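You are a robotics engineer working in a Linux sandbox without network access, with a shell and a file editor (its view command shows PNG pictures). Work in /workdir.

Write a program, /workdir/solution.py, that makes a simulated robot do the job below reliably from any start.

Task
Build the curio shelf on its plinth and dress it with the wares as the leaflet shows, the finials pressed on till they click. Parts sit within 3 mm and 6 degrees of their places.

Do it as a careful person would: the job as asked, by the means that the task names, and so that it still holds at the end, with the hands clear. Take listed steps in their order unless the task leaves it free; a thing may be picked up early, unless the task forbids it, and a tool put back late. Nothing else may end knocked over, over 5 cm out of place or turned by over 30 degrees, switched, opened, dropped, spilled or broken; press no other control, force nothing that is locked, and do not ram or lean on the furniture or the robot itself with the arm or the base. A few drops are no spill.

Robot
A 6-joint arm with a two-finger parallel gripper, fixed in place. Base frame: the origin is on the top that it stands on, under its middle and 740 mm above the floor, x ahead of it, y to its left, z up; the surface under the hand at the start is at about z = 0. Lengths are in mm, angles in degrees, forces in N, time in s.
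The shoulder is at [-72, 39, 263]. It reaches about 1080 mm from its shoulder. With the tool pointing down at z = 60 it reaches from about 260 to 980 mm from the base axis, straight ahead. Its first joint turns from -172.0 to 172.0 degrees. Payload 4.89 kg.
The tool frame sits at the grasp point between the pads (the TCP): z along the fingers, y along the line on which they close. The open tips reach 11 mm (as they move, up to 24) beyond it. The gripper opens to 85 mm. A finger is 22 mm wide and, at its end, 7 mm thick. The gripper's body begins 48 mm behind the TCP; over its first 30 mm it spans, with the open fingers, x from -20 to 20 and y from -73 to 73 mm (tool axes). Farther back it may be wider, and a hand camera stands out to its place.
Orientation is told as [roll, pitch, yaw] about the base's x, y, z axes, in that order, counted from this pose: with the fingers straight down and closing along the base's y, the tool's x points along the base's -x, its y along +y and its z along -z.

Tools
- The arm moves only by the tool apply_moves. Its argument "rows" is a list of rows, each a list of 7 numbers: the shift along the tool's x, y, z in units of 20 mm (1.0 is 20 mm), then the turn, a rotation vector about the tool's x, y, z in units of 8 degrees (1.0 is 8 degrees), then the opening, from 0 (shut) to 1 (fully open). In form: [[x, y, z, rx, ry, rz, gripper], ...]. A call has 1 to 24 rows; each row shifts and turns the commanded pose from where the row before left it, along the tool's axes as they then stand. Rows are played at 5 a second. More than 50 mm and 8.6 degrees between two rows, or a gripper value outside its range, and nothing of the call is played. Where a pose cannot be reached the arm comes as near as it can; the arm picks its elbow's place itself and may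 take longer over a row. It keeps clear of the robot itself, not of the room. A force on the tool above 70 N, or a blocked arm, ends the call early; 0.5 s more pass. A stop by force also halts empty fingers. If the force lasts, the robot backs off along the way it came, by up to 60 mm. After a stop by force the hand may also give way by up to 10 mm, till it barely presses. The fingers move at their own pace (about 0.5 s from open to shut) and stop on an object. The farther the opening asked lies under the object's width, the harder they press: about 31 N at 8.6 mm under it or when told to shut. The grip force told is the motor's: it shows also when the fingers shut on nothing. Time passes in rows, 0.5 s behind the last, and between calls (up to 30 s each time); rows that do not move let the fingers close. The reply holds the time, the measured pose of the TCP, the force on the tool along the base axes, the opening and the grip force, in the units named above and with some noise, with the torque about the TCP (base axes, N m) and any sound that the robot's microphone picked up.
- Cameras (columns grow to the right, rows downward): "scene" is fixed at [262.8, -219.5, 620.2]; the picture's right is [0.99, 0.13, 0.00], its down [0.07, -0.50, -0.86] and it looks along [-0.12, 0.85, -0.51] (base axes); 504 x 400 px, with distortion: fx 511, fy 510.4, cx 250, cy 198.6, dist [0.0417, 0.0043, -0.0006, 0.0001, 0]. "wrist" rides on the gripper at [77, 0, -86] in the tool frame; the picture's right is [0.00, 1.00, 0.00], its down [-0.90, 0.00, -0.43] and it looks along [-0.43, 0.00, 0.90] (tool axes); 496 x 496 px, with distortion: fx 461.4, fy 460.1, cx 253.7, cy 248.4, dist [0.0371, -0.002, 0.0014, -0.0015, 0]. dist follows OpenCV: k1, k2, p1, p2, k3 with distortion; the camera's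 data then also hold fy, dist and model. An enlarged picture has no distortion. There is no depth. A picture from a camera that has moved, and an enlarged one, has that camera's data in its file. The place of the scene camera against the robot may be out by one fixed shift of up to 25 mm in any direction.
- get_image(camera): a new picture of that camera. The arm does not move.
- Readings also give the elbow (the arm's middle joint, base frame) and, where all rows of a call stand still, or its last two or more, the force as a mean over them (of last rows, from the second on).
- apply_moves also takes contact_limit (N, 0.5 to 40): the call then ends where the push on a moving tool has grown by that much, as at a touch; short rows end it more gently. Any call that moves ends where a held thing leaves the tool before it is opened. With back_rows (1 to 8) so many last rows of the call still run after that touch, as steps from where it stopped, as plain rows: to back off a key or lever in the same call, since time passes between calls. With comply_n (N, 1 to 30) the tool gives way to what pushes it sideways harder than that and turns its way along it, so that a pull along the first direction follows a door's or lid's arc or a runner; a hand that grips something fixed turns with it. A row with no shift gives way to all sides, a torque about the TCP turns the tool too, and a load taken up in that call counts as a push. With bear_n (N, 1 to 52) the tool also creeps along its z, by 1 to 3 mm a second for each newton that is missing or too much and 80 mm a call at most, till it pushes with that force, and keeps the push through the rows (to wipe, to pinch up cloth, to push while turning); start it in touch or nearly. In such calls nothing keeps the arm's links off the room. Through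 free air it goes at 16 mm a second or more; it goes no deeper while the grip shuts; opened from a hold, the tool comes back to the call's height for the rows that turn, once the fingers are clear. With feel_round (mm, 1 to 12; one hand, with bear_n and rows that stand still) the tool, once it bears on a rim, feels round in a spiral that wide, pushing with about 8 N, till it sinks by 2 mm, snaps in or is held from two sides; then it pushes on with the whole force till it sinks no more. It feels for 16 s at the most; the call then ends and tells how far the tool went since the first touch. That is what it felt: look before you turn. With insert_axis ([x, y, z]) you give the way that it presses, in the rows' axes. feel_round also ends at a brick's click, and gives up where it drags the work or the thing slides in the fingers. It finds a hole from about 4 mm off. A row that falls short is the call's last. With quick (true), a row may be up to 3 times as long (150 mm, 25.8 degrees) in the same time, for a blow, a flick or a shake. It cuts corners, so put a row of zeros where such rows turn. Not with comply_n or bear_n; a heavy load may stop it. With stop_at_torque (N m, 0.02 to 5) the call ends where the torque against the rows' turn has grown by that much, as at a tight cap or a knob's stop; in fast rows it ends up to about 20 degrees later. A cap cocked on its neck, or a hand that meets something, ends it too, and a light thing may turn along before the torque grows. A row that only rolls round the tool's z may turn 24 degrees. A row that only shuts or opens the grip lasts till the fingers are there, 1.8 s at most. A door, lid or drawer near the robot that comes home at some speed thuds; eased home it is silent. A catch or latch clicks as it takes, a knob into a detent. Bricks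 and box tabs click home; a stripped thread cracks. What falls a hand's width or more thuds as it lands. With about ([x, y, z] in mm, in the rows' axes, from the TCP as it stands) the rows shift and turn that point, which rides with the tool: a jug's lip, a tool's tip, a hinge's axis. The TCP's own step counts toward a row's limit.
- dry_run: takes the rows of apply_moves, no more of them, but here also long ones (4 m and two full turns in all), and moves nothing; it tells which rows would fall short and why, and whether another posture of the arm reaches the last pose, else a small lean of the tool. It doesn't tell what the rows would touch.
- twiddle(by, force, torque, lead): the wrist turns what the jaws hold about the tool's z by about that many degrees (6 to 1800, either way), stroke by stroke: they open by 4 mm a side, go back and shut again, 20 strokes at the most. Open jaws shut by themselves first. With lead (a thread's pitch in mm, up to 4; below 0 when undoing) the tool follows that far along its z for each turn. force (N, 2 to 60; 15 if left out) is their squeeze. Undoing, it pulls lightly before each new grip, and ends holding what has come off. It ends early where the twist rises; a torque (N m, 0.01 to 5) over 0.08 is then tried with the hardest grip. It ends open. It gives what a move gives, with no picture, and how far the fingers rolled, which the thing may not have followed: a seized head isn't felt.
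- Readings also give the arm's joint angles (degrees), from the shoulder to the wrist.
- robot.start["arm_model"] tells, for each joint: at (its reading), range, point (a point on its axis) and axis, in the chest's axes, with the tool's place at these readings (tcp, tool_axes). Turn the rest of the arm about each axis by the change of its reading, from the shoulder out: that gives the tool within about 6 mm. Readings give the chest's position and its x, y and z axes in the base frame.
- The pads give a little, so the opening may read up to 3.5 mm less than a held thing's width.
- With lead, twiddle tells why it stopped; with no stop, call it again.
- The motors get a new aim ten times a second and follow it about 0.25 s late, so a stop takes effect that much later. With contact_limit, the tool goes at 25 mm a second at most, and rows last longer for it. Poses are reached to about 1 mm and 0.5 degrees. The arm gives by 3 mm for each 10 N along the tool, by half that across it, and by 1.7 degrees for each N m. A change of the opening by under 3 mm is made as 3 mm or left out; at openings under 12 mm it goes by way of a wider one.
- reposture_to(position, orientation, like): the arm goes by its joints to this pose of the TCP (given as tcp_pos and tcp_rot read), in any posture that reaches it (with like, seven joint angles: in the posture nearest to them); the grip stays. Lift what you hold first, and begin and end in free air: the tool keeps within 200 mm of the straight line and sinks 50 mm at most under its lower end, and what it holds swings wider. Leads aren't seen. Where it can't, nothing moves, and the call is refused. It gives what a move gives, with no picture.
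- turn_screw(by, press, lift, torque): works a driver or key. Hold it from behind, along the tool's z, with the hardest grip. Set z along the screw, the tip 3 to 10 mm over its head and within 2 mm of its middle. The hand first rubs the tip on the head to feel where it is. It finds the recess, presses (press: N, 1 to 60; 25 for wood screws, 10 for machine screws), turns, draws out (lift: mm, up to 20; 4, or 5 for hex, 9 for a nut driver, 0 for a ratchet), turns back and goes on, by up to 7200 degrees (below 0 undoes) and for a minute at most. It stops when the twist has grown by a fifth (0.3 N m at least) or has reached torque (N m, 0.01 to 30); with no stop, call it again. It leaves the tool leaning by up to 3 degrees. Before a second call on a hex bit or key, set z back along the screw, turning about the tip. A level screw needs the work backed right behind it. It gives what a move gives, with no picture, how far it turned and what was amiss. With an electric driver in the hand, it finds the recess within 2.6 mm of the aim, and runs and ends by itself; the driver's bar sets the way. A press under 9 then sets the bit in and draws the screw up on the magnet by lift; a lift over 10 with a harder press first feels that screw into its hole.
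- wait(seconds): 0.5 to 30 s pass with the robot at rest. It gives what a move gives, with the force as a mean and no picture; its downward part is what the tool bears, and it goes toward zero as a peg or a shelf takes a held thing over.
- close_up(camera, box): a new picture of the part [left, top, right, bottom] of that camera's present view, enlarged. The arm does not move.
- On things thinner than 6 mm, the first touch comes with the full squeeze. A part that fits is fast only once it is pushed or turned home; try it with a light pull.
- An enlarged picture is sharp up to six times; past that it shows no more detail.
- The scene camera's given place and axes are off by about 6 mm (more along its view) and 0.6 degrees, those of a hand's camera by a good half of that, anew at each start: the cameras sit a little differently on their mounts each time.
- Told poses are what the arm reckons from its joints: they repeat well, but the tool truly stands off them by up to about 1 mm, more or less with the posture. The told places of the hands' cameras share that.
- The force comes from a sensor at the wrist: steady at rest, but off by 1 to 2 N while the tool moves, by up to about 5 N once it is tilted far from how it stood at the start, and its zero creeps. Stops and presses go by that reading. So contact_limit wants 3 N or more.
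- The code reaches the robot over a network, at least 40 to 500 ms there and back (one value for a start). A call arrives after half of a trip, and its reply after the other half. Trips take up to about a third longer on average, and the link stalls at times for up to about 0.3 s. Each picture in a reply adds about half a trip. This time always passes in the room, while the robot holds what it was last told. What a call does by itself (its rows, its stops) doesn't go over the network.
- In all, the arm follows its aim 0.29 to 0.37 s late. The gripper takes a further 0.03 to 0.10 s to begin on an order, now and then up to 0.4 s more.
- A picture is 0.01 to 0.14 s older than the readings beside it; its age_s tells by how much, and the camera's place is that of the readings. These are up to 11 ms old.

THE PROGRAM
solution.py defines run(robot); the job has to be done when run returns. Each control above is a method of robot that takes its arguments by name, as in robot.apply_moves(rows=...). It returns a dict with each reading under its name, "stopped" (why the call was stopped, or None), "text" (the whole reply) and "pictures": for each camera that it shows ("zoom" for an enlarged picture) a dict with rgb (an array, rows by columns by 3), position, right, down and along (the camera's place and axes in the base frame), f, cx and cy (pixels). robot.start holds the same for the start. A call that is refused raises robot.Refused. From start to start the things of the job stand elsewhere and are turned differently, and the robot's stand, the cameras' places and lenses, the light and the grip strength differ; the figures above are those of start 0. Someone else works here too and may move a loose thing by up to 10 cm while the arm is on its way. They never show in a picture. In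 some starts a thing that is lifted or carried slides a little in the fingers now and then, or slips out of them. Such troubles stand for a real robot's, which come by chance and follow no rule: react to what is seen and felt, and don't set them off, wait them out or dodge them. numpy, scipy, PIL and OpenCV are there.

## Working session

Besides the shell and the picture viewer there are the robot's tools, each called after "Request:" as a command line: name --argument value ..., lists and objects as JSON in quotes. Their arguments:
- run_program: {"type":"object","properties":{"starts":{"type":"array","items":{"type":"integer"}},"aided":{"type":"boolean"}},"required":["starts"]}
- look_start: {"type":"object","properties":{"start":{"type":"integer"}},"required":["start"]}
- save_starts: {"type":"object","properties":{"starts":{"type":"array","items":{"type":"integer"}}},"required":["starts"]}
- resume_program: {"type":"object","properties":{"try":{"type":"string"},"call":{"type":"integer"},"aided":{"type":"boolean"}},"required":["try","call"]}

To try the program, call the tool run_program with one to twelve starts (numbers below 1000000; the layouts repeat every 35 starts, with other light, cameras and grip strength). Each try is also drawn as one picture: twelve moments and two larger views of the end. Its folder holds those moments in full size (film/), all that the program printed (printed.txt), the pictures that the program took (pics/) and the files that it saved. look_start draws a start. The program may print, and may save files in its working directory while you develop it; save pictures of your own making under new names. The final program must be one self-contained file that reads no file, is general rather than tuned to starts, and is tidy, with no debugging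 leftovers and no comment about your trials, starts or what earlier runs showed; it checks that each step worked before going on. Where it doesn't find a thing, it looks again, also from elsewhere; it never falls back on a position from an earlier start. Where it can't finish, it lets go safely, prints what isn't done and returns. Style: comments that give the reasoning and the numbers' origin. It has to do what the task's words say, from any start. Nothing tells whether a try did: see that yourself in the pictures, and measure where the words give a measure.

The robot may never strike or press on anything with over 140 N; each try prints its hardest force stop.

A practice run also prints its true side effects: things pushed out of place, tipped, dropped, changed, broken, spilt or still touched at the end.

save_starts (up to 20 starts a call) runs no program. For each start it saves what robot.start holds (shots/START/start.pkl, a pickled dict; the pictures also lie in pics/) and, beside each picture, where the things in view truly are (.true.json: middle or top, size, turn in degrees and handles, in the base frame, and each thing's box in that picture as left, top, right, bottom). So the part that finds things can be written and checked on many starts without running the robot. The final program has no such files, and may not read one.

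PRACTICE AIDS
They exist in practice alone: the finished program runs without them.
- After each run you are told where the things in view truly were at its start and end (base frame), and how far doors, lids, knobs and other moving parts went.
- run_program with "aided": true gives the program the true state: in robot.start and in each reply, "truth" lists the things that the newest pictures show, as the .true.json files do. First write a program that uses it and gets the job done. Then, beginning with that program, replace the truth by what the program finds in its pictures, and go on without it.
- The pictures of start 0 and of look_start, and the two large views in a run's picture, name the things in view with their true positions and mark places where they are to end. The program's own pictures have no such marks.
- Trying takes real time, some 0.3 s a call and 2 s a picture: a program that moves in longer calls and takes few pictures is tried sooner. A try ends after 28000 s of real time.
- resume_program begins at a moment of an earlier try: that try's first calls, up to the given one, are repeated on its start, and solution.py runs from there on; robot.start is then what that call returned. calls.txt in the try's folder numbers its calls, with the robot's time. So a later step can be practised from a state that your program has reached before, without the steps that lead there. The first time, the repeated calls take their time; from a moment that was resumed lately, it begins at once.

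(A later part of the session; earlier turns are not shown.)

```bash
cd /workdir/dev; wc -l *.py *.sh; cat a_shapes.py
```

```text
   279 a_shapes.py
   402 b_vision.py
   220 c_arm.py
   296 d_world.py
    81 dv.py
    18 e1.py
    28 e2.py
    14 e3.py
   325 e_job.py
    10 last.py
    88 lib0.py
    10 m1.py
    15 m2.py
     9 m3.py
    27 m4.py
    14 mont.py
     9 ov.py
     7 refit.py
     4 resume.py
    54 shapefit.py
    14 t1.py
    32 t10.py
     9 t11.py
    18 t12.py
     4 t13.py
    26 t14.py
    12 t15.py
    23 t16.py
     6 t2.py
    15 t3.py
    14 t4.py
    10 t5.py
    14 t6.py
     8 t7.py
    17 t8.py
    18 t9.py
    34 util.py
    60 wrap.py
    15 x1.py
    20 x2.py
    16 x3.py
    16 x4.py
     3 build.sh
     3 tr.sh
  2317 total
"""Builds the curio shelf on its plinth and dresses it, in the order of the leaflet.

The hand camera finds every part by fitting a model of its edges to pictures: on the table, in
the fingers and in its place. Lengths are in mm, angles in degrees, forces in N.
"""
import functools
import itertools
from collections import namedtuple

import cv2
import numpy as np
from scipy.linalg import eigh
from scipy.ndimage import distance_transform_edt
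from scipy.spatial import ConvexHull
from scipy.spatial.distance import cdist
from scipy.spatial.transform import Rotation

# ------------------------------------------------------------------------------------------------
# Poses (4 x 4 matrices)
# ------------------------------------------------------------------------------------------------

X, Y, Z = np.eye(3)


def unit(v):
    return v / np.maximum(np.linalg.norm(v, axis=-1, keepdims=True), 1e-9)


def pose(position=(0, 0, 0), axes=np.eye(3)):
    T = np.eye(4)
    T[:3, :3], T[:3, 3] = axes, position
    return T


def shift(x, y, z):
    return pose((x, y, z))


def turn(axis, degrees=1.0):
    """A turn about the origin by the rotation vector axis * degrees."""
    return pose(axes=cv2.Rodrigues(np.radians(np.asarray(axis, float) * degrees))[0])


def inverse(T):
    return pose(-T[:3, :3].T @ T[:3, 3], T[:3, :3].T)


def carry(T, points):
    return np.asarray(points, float) @ T[:3, :3].T + T[:3, 3]


def turn_vector(T):
    return Rotation.from_matrix(T[:3, :3]).as_rotvec(degrees=True)


def nudged(T, change):
    """T shifted by change[:3] and turned by change[3:], both along its own axes."""
    return T @ shift(*change[:3]) @ turn(change[3:])


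def difference(A, B):
    """The change with which nudged(A, change) is B."""
    D = inverse(A) @ B
    return np.r_[D[:3, 3], turn_vector(D)]


def heading(v):
    return np.degrees(np.arctan2(v[1], v[0]))


def angle_between(u, v):
    return np.degrees(np.arccos(np.clip(unit(u) @ unit(v), -1, 1)))


def apart(A, B):
    return np.linalg.norm(A[:3, 3] - B[:3, 3])


# ------------------------------------------------------------------------------------------------
# Shapes of the parts (sizes measured in close pictures of the kit)
# ------------------------------------------------------------------------------------------------

SMOOTH, CREASE, RIM = 0, 1, 2       # an edge shows only in outline / always / as the rim of a hole


def block(xs, ys, zs):
    return np.array(list(itertools.product(xs, ys, zs)), float)


def ring(radius, z, count=32):
    a = np.arange(count) * 2 * np.pi / count
    return np.column_stack([radius * np.cos(a), radius * np.sin(a), np.full(count, float(z))])


def turned(*profile):
    """A convex solid of revolution about z, from (radius, z) pairs."""
    return np.vstack([ring(r, z) for r, z in profile])


def tube(*stations):
    """A chain of convex pieces along (x, z, radius) stations in the plane y = 0."""
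    S = np.array(stations, float)
    along = unit(np.gradient(S[:, :2], axis=0))
    rings = [np.array([x, 0, z]) + ring(r, 0, 12)[:, :2] @ np.array([[-dz, 0, dx], [0, 1, 0]])
             for (x, z, r), (dx, dz) in zip(S, along)]
    return [np.vstack(pair) for pair in zip(rings, rings[1:])]


def surface_points(solid, spacing):
    """Points all over a convex solid's faces, about spacing mm apart."""
    points = [solid]
    for a, b, c in solid[ConvexHull(solid).simplices]:
        count = int(max(map(np.linalg.norm, (b - a, c - a, c - b))) * 1.5 / spacing) + 2
        s, t = np.mgrid[0:1:count * 1j, 0:1:count * 1j].reshape(2, -1, 1)
        points.append((a + s * (b - a) + t * (c - a))[(s + t)[:, 0] < 1.001])
    points = np.vstack(points)
    return points[np.unique((points / spacing).round(), axis=0, return_index=True)[1]]


class Shape:
    """A union of convex solids, with the rims of its holes given as (polygon, face normal).

    It keeps points along all edges, about 3 mm apart, which are what is fitted to pictures.
    """

    def __init__(self, colour, solids, rims=()):
        self.colour, self.solids, self.rims = colour, solids, list(rims)
        self.round = all(np.allclose(s.mean(0)[:2], 0) and len(s) % 32 == 0 for s in solids)
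        hulls = [ConvexHull(s) for s in solids]
        self.planes = [np.unique(h.equations.round(5), axis=0) for h in hulls]
        self.corners = np.vstack(solids)
        self.low, self.high = self.corners.min(0), self.corners.max(0)
        self.middle = (self.low + self.high) / 2
        self.radius = np.linalg.norm(self.corners - self.middle, axis=1).max()

        rows = []
        for index, hull in enumerate(hulls):
            own = np.vstack([self._edge_points(*edge) for edge in self._hull_edges(hull)])
            others = self.planes[:index] + self.planes[index + 1:]
            rows.append(own[self.depth(own[:, :3], others) < -0.05])    # seams are no edges
        for polygon, normal in self.rims:
            for a, b in zip(polygon, np.roll(polygon, -1, axis=0)):
                away = unit((a + b) / 2 - polygon.mean(0))
                rows.append(self._edge_points(a, b, normal, normal, away, RIM))
        rows = np.vstack(rows)
        self.point, self.step, self.face1, self.face2, self.inward = np.split(rows[:, :15], 5, 1)
        self.kind = rows[:, 15].astype(int)

        # Points well inside, for colour checks.
        inside = np.random.default_rng(0).uniform(self.low, self.high, (4000, 3))
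        self.core = inside[self.depth(inside) > 1.5][:150]

    def skin(self):
        return np.vstack([surface_points(solid, 8) for solid in self.solids])

    @staticmethod
    def _hull_edges(hull):
        for i, (corners, neighbours) in enumerate(zip(hull.simplices, hull.neighbors)):
            for opposite, j in enumerate(neighbours):
                n1, n2 = hull.equations[i, :3], hull.equations[j, :3]
                if i < j and n1 @ n2 < 0.9999:
                    a, b = hull.points[np.delete(corners, opposite)]
                    # Faces under 55 degrees apart (chamfers) are shaded too much alike to show.
                    yield a, b, n1, n2, -unit(n1 + n2), CREASE if n1 @ n2 < 0.57 else SMOOTH

    @staticmethod
    def _edge_points(a, b, face1, face2, inward, kind):
        count = max(1, round(np.linalg.norm(b - a) / 3))
        points = a + (np.arange(count)[:, None] + 0.5) / count * (b - a)
        rest = np.r_[(b - a) / count, face1, face2, inward, kind]
        return np.column_stack([points, np.tile(rest, (count, 1))])

    def depth(self, points, planes=None):
        """How far points lie inside the shape; negative outside."""
        depth = np.full(len(points), -np.inf)
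        for p in self.planes if planes is None else planes:
            depth = np.maximum(depth, -(points @ p[:, :3].T + p[:, 3]).max(1))
        return depth

    def hides(self, points, eye, grow):
        """Which points the shape, grown by so many mm, hides from the eye."""
        hidden = np.zeros(len(points), bool)
        rays = eye - points
        t = np.clip(((self.middle - points) * rays).sum(1) / (rays ** 2).sum(1), 0, 1)
        near = np.linalg.norm(points + t[:, None] * rays - self.middle, axis=1) < self.radius + 5
        if near.any():
            for p in self.planes:
                height = points[near] @ p[:, :3].T + p[:, 3] - grow
                rate = rays[near] @ p[:, :3].T
                t = -height / np.where(np.abs(rate) < 1e-9, 1e-9, rate)
                enters = np.where(rate < -1e-9, t, 0).max(1)
                leaves = np.where(rate >= -1e-9, t, 1).min(1)
                hidden[near] |= np.maximum(enters, 0) < np.minimum(leaves, 1)
        return hidden


def joined(pieces):
    """One wooden shape from (shape, pose) pairs."""
    return Shape("wood", [carry(T, solid) for shape, T in pieces for solid in shape.solids],
                 [(carry(T, rim), T[:3, :3] @ normal)
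                  for shape, T in pieces for rim, normal in shape.rims])


def slot(x, z, normal=Z):
    """The rim of an 8.8 x 28.8 mm slot: 0.4 mm of play round a tenon."""
    corners = [(-4.4, -14.4), (4.4, -14.4), (4.4, 14.4), (-4.4, 14.4)]
    return np.array([(x + dx, y, z) for dx, y in corners]), normal


def recess(x, z, radius):
    return ring(radius, z) + x * X, Z


def upright(height, windows, radius):
    """Origin in the middle of the lower shoulder; a chamfered 9 mm tenon at either end."""
    def tenon(shoulder, way):
        return np.vstack([block((-4, 4), (-14, 14), (shoulder, shoulder + 7.5 * way)),
                          block((-2.5, 2.5), (-12.5, 12.5), (shoulder + 9 * way,))])
    rims = [(ring(radius, 0)[:, [2, 0, 1]] + (5 * side, 0, z), side * X)
            for z in windows for side in (-1, 1)]
    body = block((-5, 5), (-29, 29), (0, height))
    return Shape("wood", [body, tenon(0, -1), tenon(height, 1)], rims)


def board(length, slots, recess_x, recess_radius=17, extras=()):
    """Origin in the middle of the underside."""
    rims = [slot(x, 10) for x in slots] + [slot(x, 0, -Z) for x in slots]
    body = block((-length / 2, length / 2), (-29, 29), (0, 10))
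    return Shape("wood", [body, *extras], rims + [recess(recess_x, 10, recess_radius)])


def cup(colour):
    bowl = turned((13, 0), (17.5, 4), (20.5, 9), (22, 15), (22.4, 24))
    lip = turned((22.4, 23.5), (24, 25.8), (23.6, 27.3), (22.5, 28))
    return Shape(colour, [bowl, lip], [(ring(20.8, 28), Z)])


PIN_X = 92              # the top board's pins for the finials
PIN_HEIGHT = 8
RECESS_DEPTH = 2.5
LID_SEAT = 40.5           # the lid's foot above the teapot's
PLINTH = Shape("wood", [block((-145, 145), (-42, 42), (0, 22))],
               [slot(x, 22) for x in (-120, 0, 120)] + [recess(x, 22, 17) for x in (-60, 62)])
NAME_PLATE = block(np.arange(-18, 19, 4), (-42,), (8, 11, 14))      # on the front, at -y
SHORT, MEDIUM = upright(40, [20], 12), upright(60, [30], 17)
TALL, TALLEST = upright(90, [25, 65], 14), upright(110, [30.7, 79.3], 16)
LONG_BOARD = board(180, (-72, -44, 48, 72), 0)
SHORT_BOARD = board(130, (-49, -21, 47), 15)
TOP_BOARD = board(224, (-72, 72), 0, 22.5, [solid * (side, 1, 1) for side in (-1, 1) for solid in (
    np.vstack([block((102.5, 112), (-29, 29), (10,)), block((109, 112), (-29, 29), (18,))]),
    turned((2.7, 10), (2.7, 9 + PIN_HEIGHT), (1.9, 10 + PIN_HEIGHT)) + PIN_X * X)])
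RED_CUP, WHITE_CUP, BLUE_CUP = cup("red"), cup("white"), cup("blue")
VASE = Shape("celadon", [
    turned((13.2, 0), (20.2, 25), (24, 48.4), (21.6, 56), (18.2, 63), (9.3, 68)),
    turned((8.7, 66), (8.7, 76.5)), turned((8.7, 76.5), (11.8, 81))])
TEAPOT = Shape("wood", [
    turned((19.8, 0), (26.3, 6), (30.7, 15), (31.9, 23), (30.7, 32), (27, 41), (21.6, 46.5)),
    *tube((-26.6, 38.7, 5.5), (-36, 43, 4.8), (-43.7, 41.3, 4.3), (-47.7, 33.6, 4),
          (-46.6, 24.2, 3.9), (-40.6, 16.5, 4), (-30.2, 13.1, 5.2)),
    *tube((26.4, 26.8, 13.7), (27.9, 33.3, 11.5), (31.7, 41.4, 7), (35.6, 47.5, 3.6))],
    [(ring(15, 46.5), Z), (ring(17.7, 48.6), Z)])
LID = Shape("wood", [
    turned((13.6, 0), (13.6, 6)), turned((16.7, 6), (17.2, 7.5), (16.7, 9.2), (10, 12), (3, 14)),
    turned((2.7, 14), (4.4, 18), (4.9, 21), (4.2, 25), (1.5, 27))])
FINIAL = Shape("brass", [
    turned((7.5, 0), (7.5, 9), (4.5, 12)), turned((4.5, 12), (7.4, 16), (7.2, 18), (4.3, 21.3), (0.5, 23))],
    [(ring(3.2, 0), -Z)])
LEAFLET = Shape("print", [np.vstack([block((-210, 210), (0, 183), (0,)),      # it leans back
                                     block((-210, 210), (143,), (270,))])])
LEAFLET_FOOT = Shape("print", [block((-210, 210), (0, 40), (0, 4))])

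# The rack holds the uprights 32 mm apart, in this order, with their shoulders 18 mm up.
RACK_ORDER = (TALLEST, TALL, MEDIUM, SHORT, MEDIUM, SHORT)
RACK_PLACES = [shift(32 * i - 80, 0, 18) for i in range(6)]
RACK = Shape("wood", [block((-96, 96), (-33, 33), (0, 18))])
FULL_RACK = joined(list(zip(RACK_ORDER, RACK_PLACES)))
```

```bash
cd /workdir/dev; cat b_vision.py
```

```text
# ------------------------------------------------------------------------------------------------
# Pictures
# ------------------------------------------------------------------------------------------------

# The hand camera in the tool frame; its axes are the picture's right, its down and its view.
MOUNT = pose((76.8, 0, -86.1), np.array([[0, 1, 0], [-0.9028, 0, -0.43], [-0.43, 0, 0.9028]]).T)
PICTURE, FOCAL = 496, 461       # its size and focal length in pixels


def ramp(value, zero, one):
    return np.clip((value - zero) / (one - zero), 0, 1)


def finger_reach(gap):
    """How far the tips stand beyond the TCP: they swing on 57 mm links, from 24 to 11 mm."""
    return 24 - 57.15 + np.sqrt(57.15 ** 2 - (gap / 2 - 6) ** 2)


def finger_solids(gap):
    """Pad, its backing and the links of either finger, in the tool frame."""
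    tip, y = finger_reach(gap), gap / 2
    one = [block((-11, 11), (y, y + 7.5), (tip - 38, tip)),
           block((-8, 8), (y + 7, y + 14), (tip - 42, tip - 6)),
           np.vstack([block((-20, 20), (y - 1, y + 30), (tip - 38, tip - 55)),
                      block((-20, 20), (5, 70), (-80,))])]
    return one + [solid * (1, -1, 1) for solid in one]


class View:
    """A hand camera picture without distortion, with the colours of the kit marked in it."""

    def __init__(self, picture, gap, optics):
        self.optics = optics
        f = picture["f"]
        self.K = np.array([[f, 0, picture["cx"]], [0, picture.get("fy", f), picture["cy"]],
                           [0, 0, 1]])
        u, _, vt = np.linalg.svd(np.array([picture[k] for k in ("right", "down", "along")]).T)
        self.told = pose(picture["position"], u @ vt)
        self.tool = self.told @ inverse(MOUNT)
        rgb = np.asarray(picture["rgb"], np.float32)
        self.size = rgb.shape[1::-1]
        self.usable = np.ones(rgb.shape[:2], np.float32)
        if "dist" in picture:
            maps = cv2.initUndistortRectifyMap(self.K, np.asarray(picture["dist"], float), None,
                                               self.K, self.size, cv2.CV_32FC1)
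            rgb = cv2.remap(rgb, *maps, cv2.INTER_CUBIC, borderMode=cv2.BORDER_REPLICATE)
            self.usable = cv2.remap(self.usable, *maps, cv2.INTER_NEAREST)
        self.rgb = np.clip(rgb, 0, 255).astype(np.uint8)
        self.fingers = self.silhouette([carry(self.tool, s) for s in finger_solids(gap)])
        # Until the mount is calibrated the fingers may show up to 5 mm off.
        margin = int(f / 110 * (1.5 if optics.calibrated else 5))
        self.usable *= 1 - cv2.dilate(self.fingers, np.ones((2 * margin + 1,) * 2, np.uint8))
        self._cache = {}

    @property
    def camera(self):
        return self.told @ self.optics.mount_error

    def project(self, points, camera=None):
        """Pixels and depths of points in the base frame."""
        local = carry(inverse(self.camera if camera is None else camera), points)
        depth = np.maximum(local[:, 2], 1.0)
        return (local[:, :2] / depth[:, None]) * np.diag(self.K)[:2] + self.K[:2, 2], depth

    def silhouette(self, solids):
        mask = np.zeros(self.size[::-1], np.uint8)
        for solid in solids:
            pixels, depth = self.project(solid)
            if (depth > 5).sum() > 2:
                outline = cv2.convexHull(np.round(pixels[depth > 5] * 8).astype(np.int32))
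                cv2.fillConvexPoly(mask, outline, 1, shift=3)
        return mask

    def apart_from(self, things):
        """1 for the pixels that show none of these (shape, pose) pairs, else 0."""
        covered = self.silhouette([carry(T, s) for shape, T in things for s in shape.solids])
        return 1 - cv2.dilate(covered, np.ones((5, 5), np.uint8))

    @staticmethod
    def sample(image, pixels):
        p = np.asarray(pixels, np.float32).reshape(len(pixels), -1, 2)
        values = cv2.remap(image, p[..., 0], p[..., 1], cv2.INTER_LINEAR)
        return values.reshape(pixels.shape[:-1] + image.shape[2:])

    def level(self, image, z, corner, cell, cells):
        """The image as it lies on the level plane at z, on a grid of cells from a corner."""
        plane = np.array([[cell, 0, corner[0]], [0, cell, corner[1]], [0, 0, z], [0, 0, 1]])
        H = self.K @ (inverse(self.camera) @ plane)[:3]
        ahead = np.add.outer(H[2, 1] * np.arange(cells), H[2, 0] * np.arange(cells)) + H[2, 2] > 0
        flags = cv2.INTER_LINEAR | cv2.WARP_INVERSE_MAP
        return cv2.warpPerspective(image, H, (cells, cells), flags=flags) * ahead

    def chroma(self):
        """log(R/G), log(G/B) and log G. The 8 counts added keep grain in the dark from showing."""
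        logs = np.log(cv2.GaussianBlur(self.rgb.astype(np.float32), (0, 0), 0.9) + 8)
        return logs[..., 0] - logs[..., 1], logs[..., 1] - logs[..., 2], logs[..., 1]

    def shading(self):
        """The picture on a square-root scale, where edges in light and in shade count alike."""
        return cv2.GaussianBlur(np.sqrt(self.rgb.astype(np.float32) + 4), (0, 0), 0.7)

    def mask(self, colour):
        """How well each pixel matches a colour, from 0 to 1."""
        if not self._cache:
            red, yellow, light = self.chroma()
            # The table takes out the colour cast: it stands (0.14, 0.27) off grey, at hue 62.
            red, yellow = red - self.optics.table[0] + 0.14, yellow - self.optics.table[1] + 0.27
            hue, strength = np.degrees(np.arctan2(yellow, red)), np.hypot(red, yellow)
            redder = red - 0.14 - 0.35 * (yellow - 0.27)
            table = (ramp(np.abs(redder), 0.10, 0.05) * ramp(yellow, 0.08, 0.15)
                     * ramp(yellow, 0.62, 0.5))
            sure = table > 0.9
            bright = light - (np.median(light[sure]) if sure.sum() > 3000 else np.log(160))
            masks = dict(
                table=table * ramp(bright, -1.2, -0.9),
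                wood=ramp(redder, 0.05, 0.12) * ramp(hue, 2, 9) * ramp(hue, 60, 52),
                red=ramp(np.abs(hue), 18, 11) * ramp(strength, 0.1, 0.25),
                blue=ramp(np.abs(hue + 115), 50, 35) * ramp(strength, 0.08, 0.16),
                celadon=ramp(np.abs((hue - 150 + 180) % 360 - 180), 55, 40)
                * ramp(strength, 0.07, 0.14),
                white=ramp(strength, 0.15, 0.09) * ramp(bright, -0.9, -0.6),
                brass=ramp(np.abs(hue - 76), 18, 12) * ramp(strength, 0.48, 0.62),
                dark=ramp(bright, -0.55, -0.75) * ramp(strength, 0.22, 0.15))
            # Printed paper is white with marks all over it; walls are white too, but plain.
            marks = ramp(cv2.blur(light, (9, 9)) - light, 0.05, 0.12) * self.usable
            masks["print"] = (ramp(cv2.GaussianBlur(marks, (0, 0), 14), 0.03, 0.07) * (1 - table)
                              * ramp(cv2.GaussianBlur(masks["white"], (0, 0), 14), 0.25, 0.4))
            self._cache = {k: (m * 255).astype(np.uint8) for k, m in masks.items()}
        return self._cache[colour].astype(np.float32) / 255 * self.usable


class Optics:
    """What is learnt about the hand camera in a run: its mount's error and the table's colour."""

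    def __init__(self):
        self.mount_error = np.eye(4)
        self.calibrated = False
        self.table = (0.14, 0.29)

    def learn_table(self, views):
        """The table is the commonest light, yellowish colour."""
        red, yellow, light = np.concatenate(
            [np.array(v.chroma())[:, ::4, ::4].reshape(3, -1) for v in views], axis=1)
        near = (np.abs(red - 0.15) < 0.14) & (np.abs(yellow - 0.42) < 0.27) & (light > np.log(80))
        if near.any():
            self.table = (float(np.median(red[near])), float(np.median(yellow[near])))


# ------------------------------------------------------------------------------------------------
# Fitting shapes to pictures
# ------------------------------------------------------------------------------------------------

# support: the share of the visible edges that the pictures show where the model has them;
# fill: the share of the body that has its colour; seen: the length of visible edge, in mm.
Fit = namedtuple("Fit", "pose support fill seen")

EDGE_CONTRAST = 0.22    # least step of the shading per pixel; grain and wood figure stay under it


def visible_edges(view, shape, T, others):
    """Indices of the shape's edge points that show in the view, and which are on its outline."""
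    eye = carry(inverse(T), view.camera[:3, 3])
    to_eye = unit(eye - shape.point)
    facing1, facing2 = (to_eye * shape.face1).sum(1), (to_eye * shape.face2).sum(1)
    outline = (facing1 > 0) != (facing2 > 0)
    inner = (shape.kind != SMOOTH) & (np.minimum(facing1, facing2) > 0.04)
    index = np.flatnonzero(outline | inner)
    if len(index):
        index = index[view.sample(view.usable, view.project(carry(T, shape.point[index]))[0]) > 0.99]
    if len(index):
        index = index[~shape.hides(shape.point[index], eye, -0.2)]
    for other, U in others:
        if len(index):
            eye = carry(inverse(U), view.camera[:3, 3])
            points = carry(inverse(U) @ T, shape.point[index])
            # Started 1.5 mm towards the eye, a ray doesn't count what the part merely touches.
            index = index[~other.hides(points + 1.5 * unit(eye - points), eye, 0.2)]
    return index, outline[index]


class EdgeSearch:
    """The steps of shading found across each of a shape's visible edges in one view."""

    def __init__(self, view, shape, T, others, reach):
        self.view = view
        index, outline = visible_edges(view, shape, T, others)
        self.points = shape.point[index]
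        if not len(index):
            return
        self.pixels, depth = view.project(carry(T, self.points))
        step = view.project(carry(T, self.points + shape.step[index]))[0] - self.pixels
        inward = view.project(carry(T, self.points + shape.inward[index]))[0] - self.pixels
        self.scale = view.K[0, 0] / depth                                   # pixels per mm
        self.length = np.linalg.norm(step, axis=1) / self.scale
        along = unit(step)
        self.normals = along[:, ::-1] * (1, -1)
        self.normals *= np.where((self.normals * inward).sum(1) > 0, -1, 1)[:, None]

        half = int(np.clip(reach * np.median(self.scale), 3, 60)) + 3
        self.offsets = np.arange(-half, half + 1.0)
        lines = self.pixels[:, None] + self.offsets[:, None] * self.normals[:, None]
        shading = view.shading()
        profile = sum(view.sample(shading, lines + k * along[:, None]) for k in (-1.5, 0, 1.5)) / 3
        change = np.linalg.norm(np.gradient(profile, axis=1), axis=2)
        # The part's side of an edge can't be table, nor can the other side of a crease. Glaze
        # mirrors the table at a grazing angle, so the test is made 2 mm in.
        table, inset = view.mask("table"), np.maximum(2 * self.scale, 2)[:, None] * self.normals
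        change_ok = 1 - view.sample(table, lines - inset[:, None])
        crease = ~outline & (shape.kind[index] == CREASE)
        change_ok[crease] *= 1 - view.sample(table, lines + inset[:, None] / 2)[crease]
        before, after = np.roll(change, 1, axis=1), np.roll(change, -1, axis=1)
        peak = (change >= before) & (change > after) & (change > EDGE_CONTRAST) & (change_ok > 0.3)
        peak &= view.sample(view.usable, lines) > 0.99
        peak[:, :2] = peak[:, -2:] = False
        self.strength = peak * np.sqrt(np.minimum(change, 2.0)) * change_ok
        self.places = self.offsets + 0.5 * (before - after) / np.minimum(
            before - 2 * change + after, -1e-6) * peak

    def misses(self, T, camera=None):
        """How many pixels each step lies from the model's edge at pose T."""
        moved = self.view.project(carry(T, self.points), camera)[0] - self.pixels
        return self.places - (moved * self.normals).sum(1)[:, None]

    def best(self, T, spread):
        """For each edge point the likeliest step within about spread mm: its place and weight."""
        width = np.maximum(spread * self.scale, 0.8)[:, None]
        likely = self.strength / (1 + (self.misses(T) / width) ** 2) ** 2
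        rows, pick = np.arange(len(likely)), likely.argmax(1)
        weight = likely[rows, pick] * self.length / np.maximum(width[:, 0], 1) ** 2
        return self.places[rows, pick], weight

    def residuals(self, T, places, camera=None):
        moved = self.view.project(carry(T, self.points), camera)[0] - self.pixels
        return (moved * self.normals).sum(1) - places

    def supported(self, T):
        """The length of edge with a step within 0.6 mm (1.3 pixels at least) of it."""
        close = np.abs(self.misses(T)) < np.maximum(0.6 * self.scale, 1.3)[:, None]
        return self.length[(close & (self.strength > 0)).any(1)].sum()


def linearised(function, count):
    """The value and the derivatives, at zero, of a function of count numbers."""
    now = function(np.zeros(count))
    return now, np.column_stack([(function(0.01 * e) - now) / 0.01 for e in np.eye(count)])


def newton_step(residuals, count):
    now, jacobian = linearised(residuals, count)
    return -np.linalg.lstsq(jacobian, now, rcond=None)[0]


def coarse_fit(searches, start, whiten, reach):
    """The pose that lays the most edge on steps of shading, from a grid round start.

    A plain descent would settle on whatever edges lie nearest, such as those of a slot behind.
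    """
    rates = [linearised(lambda change: s.residuals(nudged(start, change), 0), 6)[1] for s in searches]
    in_mm = np.vstack([r / s.scale[:, None] for r, s in zip(rates, searches)])
    # The grid runs along the three changes that the freedom allows and the pictures show most.
    shown, ways = eigh(in_mm.T @ in_mm / len(in_mm), whiten.T @ whiten)
    shown, ways = np.sqrt(np.maximum(shown[3:], 1e-9)), ways[:, 3:]
    spacing = max(0.5, reach / 13, 0.7 / max(np.median(s.scale) for s in searches))
    counts = (np.minimum(2.5 * shown, 0.8 * reach) / spacing).astype(int)
    grid = np.array(list(itertools.product(*(range(-n, n + 1) for n in counts)))) * spacing / shown
    score = -1.5 * (grid ** 2).sum(1)
    for s, rate in zip(searches, rates):
        every = slice(None, None, len(rate) // 150 + 1)
        width = np.maximum(1.2 * spacing * s.scale[every], 1.2)[:, None, None]
        near = np.exp(-0.5 * ((s.places[every, None] - s.offsets[:, None]) / width) ** 2)
        evidence = (near * np.minimum(s.strength[every, None], 0.8)).max(2)
        evidence *= s.length[every, None] * every.step
        columns = np.clip((grid @ (rate[every] @ ways).T - s.offsets[0]).round(), 0, len(s.offsets) - 1)
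        score += evidence[np.arange(len(evidence)), columns.astype(int)].sum(1)
    return nudged(start, ways @ grid[score.argmax()]), spacing


def search_edges(views, shape, T, others, reach):
    searches = [EdgeSearch(view, shape, T, others, reach) for view in views]
    return [s for s in searches if len(s.points)]


def colour_fill(views, shape, T, others=()):
    """The share of the shape's body, as far as it is in sight, that has its colour."""
    right = total = 0.0
    points = carry(T, shape.core)
    for view in views:
        pixels = view.project(points)[0]
        seen = view.sample(view.usable, pixels)
        for other, U in others:
            seen *= ~other.hides(carry(inverse(U), points), carry(inverse(U), view.camera[:3, 3]), 0)
        right += view.sample(view.mask(shape.colour), pixels) @ seen
        total += seen.sum()
    return right / max(total, 1)


def fit(views, shape, start, freedom, others=(), reach=4.0):
    """Fits the shape's edges to the views, from a pose that is up to reach mm off.

    freedom tells how far the pose may stray from start along and about its own axes, as six
    standard deviations or as a 6 x 6 matrix that whitens the change. others are (shape, pose)
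    pairs that may hide it.
    """
    whiten = np.diag(1 / np.asarray(freedom, float)) if np.ndim(freedom) == 1 else freedom
    searches = search_edges(views, shape, start, others, 1.2 * reach)
    if not searches:
        return Fit(start, 0.0, 0.0, 0.0)
    T, spacing = coarse_fit(searches, start, whiten, reach)
    for spreads in ([2 * spacing, 1.3 * spacing], [0.5, 0.3, 0.2]):
        searches = search_edges(views, shape, T, others, 1.5 * spreads[0] + 0.5)
        if not searches:
            return Fit(start, 0.0, 0.0, 0.0)
        for spread in np.repeat(spreads, 2):
            picks = [s.best(T, spread) for s in searches]

            def residuals(change):
                U = nudged(T, change)
                # Neighbouring points err together, so 10 mm of edge count as one measurement.
                edges = [s.residuals(U, places) * np.sqrt(weight / 10)
                         for s, (places, weight) in zip(searches, picks)]
                return np.concatenate(edges + [whiten @ difference(start, U)])
            T = nudged(T, newton_step(residuals, 6))
    seen = sum(s.length.sum() for s in searches)
    support = sum(s.supported(T) for s in searches) / max(seen, 1)
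    dbgfit(views,shape,start,whiten,others,reach,T)
    return Fit(T, support, colour_fill(views, shape, T, others), seen)


def on_level(T, height=0.5, lean=0.15):
    """The freedom of a thing that rests on a level top: it may only slide and turn about z."""
    R = T[:3, :3]
    return np.diag(1 / np.array([50, 50, height, lean, lean, 30])) @ np.kron(np.eye(2), R)


def calibrate(optics, views, shape, T, others):
    """Finds the error of the camera's mount, and the pose of a shape that all the views show."""
    poses = [fit([view], shape, T, on_level(T, 3, 0.3), others, 7.0).pose for view in views]
    searches = [(s, s.best(U, 0.3)) for view, U in zip(views, poses)
                for s in search_edges([view], shape, U, others, 1.0)]
    start = T
    for spread in (None, None, None, 1.0, 0.6, 0.4, 0.3):
        if spread:
            searches = [(s, s.best(T, spread)) for s, _ in searches]

        def residuals(change):
            U, error = nudged(T, change[:6]), nudged(optics.mount_error, change[6:])
            edges = [s.residuals(U, places, s.view.told @ error) * np.sqrt(weight / 10)
                     for s, (places, weight) in searches]
            # The mount is said to be off by some 3.5 mm and 0.35 degrees.
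            mount = difference(np.eye(4), error) / (3, 3, 3, 0.3, 0.3, 0.3)
            return np.concatenate(edges + [mount, on_level(start, 0.2, 0.05) @ difference(start, U)])
        change = newton_step(residuals, 12)
        T, optics.mount_error = nudged(T, change[:6]), nudged(optics.mount_error, change[6:])
    optics.calibrated = True
    return T


def candidates(views, shape, rest, centre, radius, count, yaws, others):
    """Likely poses within radius of centre, for a shape that rests as in the pose rest.

    Three level slices of the shape are slid over maps of where the views have its colour at
    those heights; its colour in a band round a slice counts against a place.
    """
    cell = 2.0 if shape.radius < 200 else 5.0
    corners = carry(rest, shape.corners)
    reach = int((np.hypot(*corners[:, :2].T).max() + 10) / cell) + 1
    cells = 2 * (int(radius / cell) + reach) + 1
    corner = np.asarray(centre[:2]) - cell * (cells // 2)
    grid = np.mgrid[-reach:reach + 1, -reach:reach + 1][::-1].reshape(2, -1).T * cell
    low, high = corners[:, 2].min(), min(corners[:, 2].max(), 90 + rest[2, 3])
    masks = [np.array([v.mask(shape.colour), v.mask("table"), v.usable]) * v.apart_from(others)
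             for v in views]
    layers = []
    for z in low + (high - low) * np.array([0.2, 0.5, 0.8]):
        own, table, seen = sum(np.array([v.level(m, z, corner, cell, cells) for m in three])
                               for v, three in zip(views, masks))
        # Table seen through a place rules it out; another colour may only stand before it.
        occupied = own / (own + 3 * table + 0.4 * np.maximum(seen - own - table, 0) + 0.02)
        points = carry(inverse(rest), np.column_stack([grid, np.full(len(grid), z)]))
        inside = (shape.depth(points) > 0).reshape(2 * reach + 1, -1)
        if inside.any():
            away = distance_transform_edt(~inside) * cell
            band = (away > cell) & (away < 5 + 2 * cell)
            layers.append((occupied.astype(np.float32), inside, band))
    inside_area, band_area = (sum(layer[k].sum() for layer in layers) for k in (1, 2))
    best, best_yaw = -1.0, 0.0
    for yaw in yaws:
        spin = cv2.getRotationMatrix2D((reach, reach), -float(yaw), 1)
        score = 0
        for occupied, inside, band in layers:
            kernel = (inside / inside_area - 0.7 * band / band_area).astype(np.float32)
            score += cv2.matchTemplate(occupied, cv2.warpAffine(kernel, spin, kernel.shape),
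                                       cv2.TM_CCORR)
        best_yaw, best = np.where(score > best, yaw, best_yaw), np.maximum(score, best)
    found = []
    while len(found) < count and best.max() > 0.25:
        row, column = np.unravel_index(best.argmax(), best.shape)
        x, y = corner + cell * (np.array([column, row]) + reach)
        found.append(shift(x, y, 0) @ turn(Z, best_yaw[row, column]) @ rest)
        cv2.circle(best, (int(column), int(row)), int(max(12, 0.4 * shape.radius) / cell), -1, -1)
    return found
```

```bash
cd /workdir/dev; cat c_arm.py
```

```text
# ------------------------------------------------------------------------------------------------
# The arm: reach, clearance, routes and moves
# ------------------------------------------------------------------------------------------------

# Link sizes as robot.start["arm_model"] gives them.
WAIST = np.array([60.0, 0, 263])        # on the first joint's axis, at the shoulder's height
UPPER_ARM, FOREARM, WRIST_LINK, SIDE_STEP, HAND = 425, 392, 100, 134, 242
FULL_STRETCH = 811                      # shoulder to the forearm's end with the elbow bent by 14
POST = np.array([-82, -142, 598])       # the top of a post on the robot's stand
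STAND = Shape("dark", [block((-180, 180), (-200, 200), (0, 125))])     # with the 20 mm it keeps off
FULL_GAP = 85


def hand_pose(position, yaw, lean=0.0):
    """Fingers down, the camera facing along yaw. A lean below 0 tips the fingers that way too."""
    return pose(position) @ turn(Z, yaw) @ turn(Y, lean) @ pose(axes=np.diag([-1.0, 1, -1]))


def raised(T, height):
    return shift(0, 0, height) @ T


def arm_axes(waist, pitch):
    """Unit vectors: outward, to the arm's left, and along the short wrist link."""
    out = np.array([np.cos(waist), np.sin(waist), 0])
    return out, np.array([-out[1], out[0], 0]), out * np.cos(pitch) - Z * np.sin(pitch)


def posture(T):
    """Waist angle, wrist's reach, TCP height, and the wrist's pitch, swing and roll (radians).

    Blending these gives moves that swing round the robot and never wind the last joint past its end.
    """
    x, z = T[:3, 0], T[:3, 2]
    wrist = T[:3, 3] - HAND * z - WAIST
    waist = np.arctan2(wrist[1], wrist[0]) - np.arcsin(min(1, SIDE_STEP / np.hypot(*wrist[:2])))
    out, left, _ = arm_axes(waist, 0)
    link = unit(np.cross(z, left))
    return np.array([waist, wrist @ out, T[2, 3], np.arctan2(-link[2], link @ out),
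                     np.arccos(z @ left), np.arctan2(np.cross(x, link) @ z, -link @ x)])


def from_posture(u):
    """The pose for a posture, drawn in as far as the arm's length demands."""
    waist, reach, height, pitch, swing, roll = u
    out, left, link = arm_axes(waist, pitch)
    z = left * np.cos(swing) + np.cross(left, link) * np.sin(swing)
    x = -link * np.cos(roll) - np.cross(z, link) * np.sin(roll)
    rise = height - HAND * z[2] - WRIST_LINK * link[2] - WAIST[2]
    reach = min(reach, np.sqrt(max(FULL_STRETCH ** 2 - rise ** 2, 0)) + WRIST_LINK * link @ out)
    position = WAIST + reach * out + SIDE_STEP * left + HAND * z
    return pose((*position[:2], height), np.column_stack([x, np.cross(z, x), z]))


def arm_spheres(T):
    """Rows of centre and radius that cover the arm up to the gripper; None if T is out of reach."""
    waist, reach, _, pitch, swing, roll = posture(T)
    out, left, link = arm_axes(waist, pitch)
    wrist = T[:3, 3] - HAND * T[:3, 2]
    end = wrist - WRIST_LINK * link - SIDE_STEP * left
    stretch = np.linalg.norm(end - WAIST)
    if not (165 < stretch < FULL_STRETCH + 1 and (end - WAIST) @ out > 60
            and abs(roll) < np.radians(168) and np.sin(swing) > 0.3):
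        return None
    lift = np.arctan2(end[2] - WAIST[2], (end - WAIST) @ out) + np.arccos(
        (stretch ** 2 + UPPER_ARM ** 2 - FOREARM ** 2) / (2 * stretch * UPPER_ARM))
    elbow = WAIST + UPPER_ARM * (out * np.cos(lift) + Z * np.sin(lift))
    upper_arm = np.linspace(WAIST, elbow, 8) + 138 * left
    forearm = np.linspace(elbow, end, 12) + 7 * left
    # The arm refuses to bring its forearm nearer to the post, or its hand nearer to the post or
    # to its own links, than dry runs tell here.
    post = np.linspace(POST * (1, 1, 0), POST, 16)
    hand = carry(T, [(0, 0, 0), (0, 0, -HAND), (0, 0, -120), (80, 0, -100)])
    if (cdist(forearm, post).min() < 110 or cdist(hand, post).min() < 105
            or cdist(hand, upper_arm).min() < 150 or cdist(hand, forearm).min() < 85):
        return None
    corner = end + SIDE_STEP * left
    links = [(upper_arm[3:], 65), (forearm, 52),
             (np.linspace(end - 20 * left, corner, 5), 50),
             (np.linspace(corner - 25 * link, wrist, 4), 50),
             (np.linspace(wrist - 25 * T[:3, 2], wrist + 110 * T[:3, 2], 5), 47)]
    return np.vstack([np.column_stack([centres, np.full(len(centres), radius)])
                      for centres, radius in links])


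@functools.cache
def hand_skin(gap):
    """Points all over the gripper, in the tool frame; closest together on the fingertips."""
    rest = [block((-20, 20), (-38, 38), (-48, -80)), turned((38, -76), (38, -140)),
            block((60, 102), (-17, 17), (-77, -128)),       # the camera,
            block((30, 70), (-17, 17), (-100, -135)),       # its bracket
            block((-57, -35), (-17, 17), (-82, -135))]      # and the gripper's plug
    solids = finger_solids(gap) + rest
    return np.vstack([surface_points(s, 4 if s[:, 2].max() > 0 else 9) for s in solids])


def clearance(points, things):
    """The least distance of points (or spheres, with a radius added) to (shape, pose) pairs."""
    radii = points[:, 3] if points.shape[1] > 3 else np.zeros(len(points))
    least = 40.0
    for shape, T in things:
        local = carry(inverse(T), points[:, :3])
        near = np.maximum(shape.low - local, local - shape.high).max(1) < radii + least
        if near.any():
            least = min(least, (-shape.depth(local[near]) - radii[near]).min())
    return least


def hand_clearance(poses, gap, things, load=np.zeros((0, 3))):
    """The least room for arm, hand and a load's points at these poses; -inf if out of reach."""
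    spheres = [arm_spheres(T) for T in poses]
    if any(s is None for s in spheres):
        return -np.inf
    skin = np.vstack([hand_skin(round(gap)), load])
    # The arm's outline is known less well than the hand's, so it keeps 8 mm more.
    return min(clearance(np.vstack(spheres) + (0, 0, 0, 8), things),
               clearance(np.vstack([carry(T, skin) for T in poses]), things))


def line(A, B, step, turn_step=7.0):
    """Poses from A (left out) straight to B, at most step mm and turn_step degrees apart."""
    change = difference(A, B)
    count = int(max(np.linalg.norm(change[:3]) / step, np.linalg.norm(change[3:]) / turn_step)) + 1
    return [nudged(A, change * (i + 1) / count) for i in range(count)]


def sweep(A, B, step):
    """Like line, but blending the postures."""
    a, b = posture(A), posture(B)
    count = 1
    while True:
        poses = [from_posture(u) for u in np.linspace(a, b, count + 1)]
        changes = np.array([difference(P, Q) for P, Q in zip(poses, poses[1:])])
        excess = max(np.linalg.norm(changes[:, :3], axis=1).max() / step,
                     np.linalg.norm(changes[:, 3:], axis=1).max() / 8.2)
        if excess <= 1:
            return poses[1:]
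        count = int(count * excess) + 1


def route(start, goal, gap, things, load, step):
    """Poses up, across and down to goal, as low as leaves 18 mm of room; None if there is no way."""
    for height in min(start[2, 3], goal[2, 3]) + np.arange(0, 450, 25):
        A, B = (from_posture(posture(raised(T, max(0, height - T[2, 3])))) for T in (start, goal))
        if hand_clearance(sweep(A, B, 14), gap, things, load) > 18:
            # The arm lags by a third of a second: a still row at each corner stops it cutting them.
            legs = line(start, A, step), sweep(A, B, step), line(B, goal, step)
            return [T for leg in legs for T in leg + leg[-1:]]
    return None


class Arm:
    """Moves the hand and takes pictures. aim is the commanded pose, tool the measured one."""

    def __init__(self, robot):
        self.robot, self.optics = robot, Optics()
        self.opening, self.offset = FULL_GAP, np.zeros(3)
        self.note(robot.start)
        # The TCP readings and the hand camera's told place differ by a small fixed shift.
        self.offset = self.look().tool[:3, 3] - self.tool[:3, 3]
        self.note(robot.start)
        self.aim = self.tool

    def note(self, reply):
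        roll, pitch, yaw = reply["tcp_rot"]
        self.tool = (pose(reply["tcp_pos"] + self.offset) @ turn(Z, yaw) @ turn(Y, pitch)
                     @ turn(X, roll) @ hand_pose((0, 0, 0), 0))
        self.gap, self.force = reply["finger_gap"], np.array(reply["ft_force"])
        self.text = reply["text"]

    def play(self, poses, **options):
        """Goes through the poses, a row each. Returns why it stopped short, or None."""
        for first in range(0, len(poses), 24):
            chunk = poses[first:first + 24]
            changes = [difference(A, B) for A, B in zip([self.aim] + chunk, chunk)]
            rows = [[*map(float, c / (20, 20, 20, 8, 8, 8)), float(self.opening / FULL_GAP)]
                    for c in changes]
            reply = self.robot.apply_moves(rows=rows, **options)
            self.note(reply)
            stop = reply["stopped"] or ("out of reach" if "out of reach" in self.text else None)
            self.aim = self.tool if stop else chunk[-1]
            if stop:
                return stop
        # Rows are relative, so small errors in the aim would add up. In free air the hand rests
        # within 0.7 mm of the true aim: move the reckoning halfway there.
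        if np.linalg.norm(self.force) < 3:
            self.aim = nudged(self.aim, 0.5 * difference(self.aim, self.tool))
        return None

    def move(self, goal, step=20, **options):
        return self.play(line(self.aim, goal, step) + [goal], **options)

    def set_fingers(self, opening):
        self.opening = float(np.clip(opening, 0, FULL_GAP))
        return self.play([self.aim] * 3)

    def look(self, shape=None, T=None):
        """A hand camera picture; enlarged round a shape at pose T, if that is small in it."""
        reply = None
        if shape is not None:
            local = carry(inverse(self.tool @ MOUNT) @ T, shape.corners)
            pixels = local[:, :2] / np.maximum(local[:, 2:], 20) * FOCAL + PICTURE / 2
            low, high = np.clip([pixels.min(0), pixels.max(0)], 0, PICTURE)
            # Keep 15 mm of the surroundings in the picture; past 4 times there is no more to gain.
            half = max((high - low).max() / 2 + 15 * FOCAL / max(local[:, 2].mean(), 20), PICTURE / 8)
            if half < 0.42 * PICTURE:
                x, y = np.clip((low + high) / 2, half, PICTURE - half)
                box = [int(v) for v in (x - half, y - half, x + half, y + half)]
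                reply = self.robot.close_up(camera="wrist", box=box)["pictures"]["zoom"]
        if reply is None:
            reply = self.robot.get_image(camera="wrist")["pictures"]["wrist"]
        return View(reply, self.gap, self.optics)


def look_pose(point, yaw, distance, lean=0.0):
    """The hand's pose that has point in the middle of the picture, at that distance."""
    T = hand_pose((0, 0, 0), yaw, lean)
    return pose(point - carry(T @ MOUNT, distance * Z)) @ T
```

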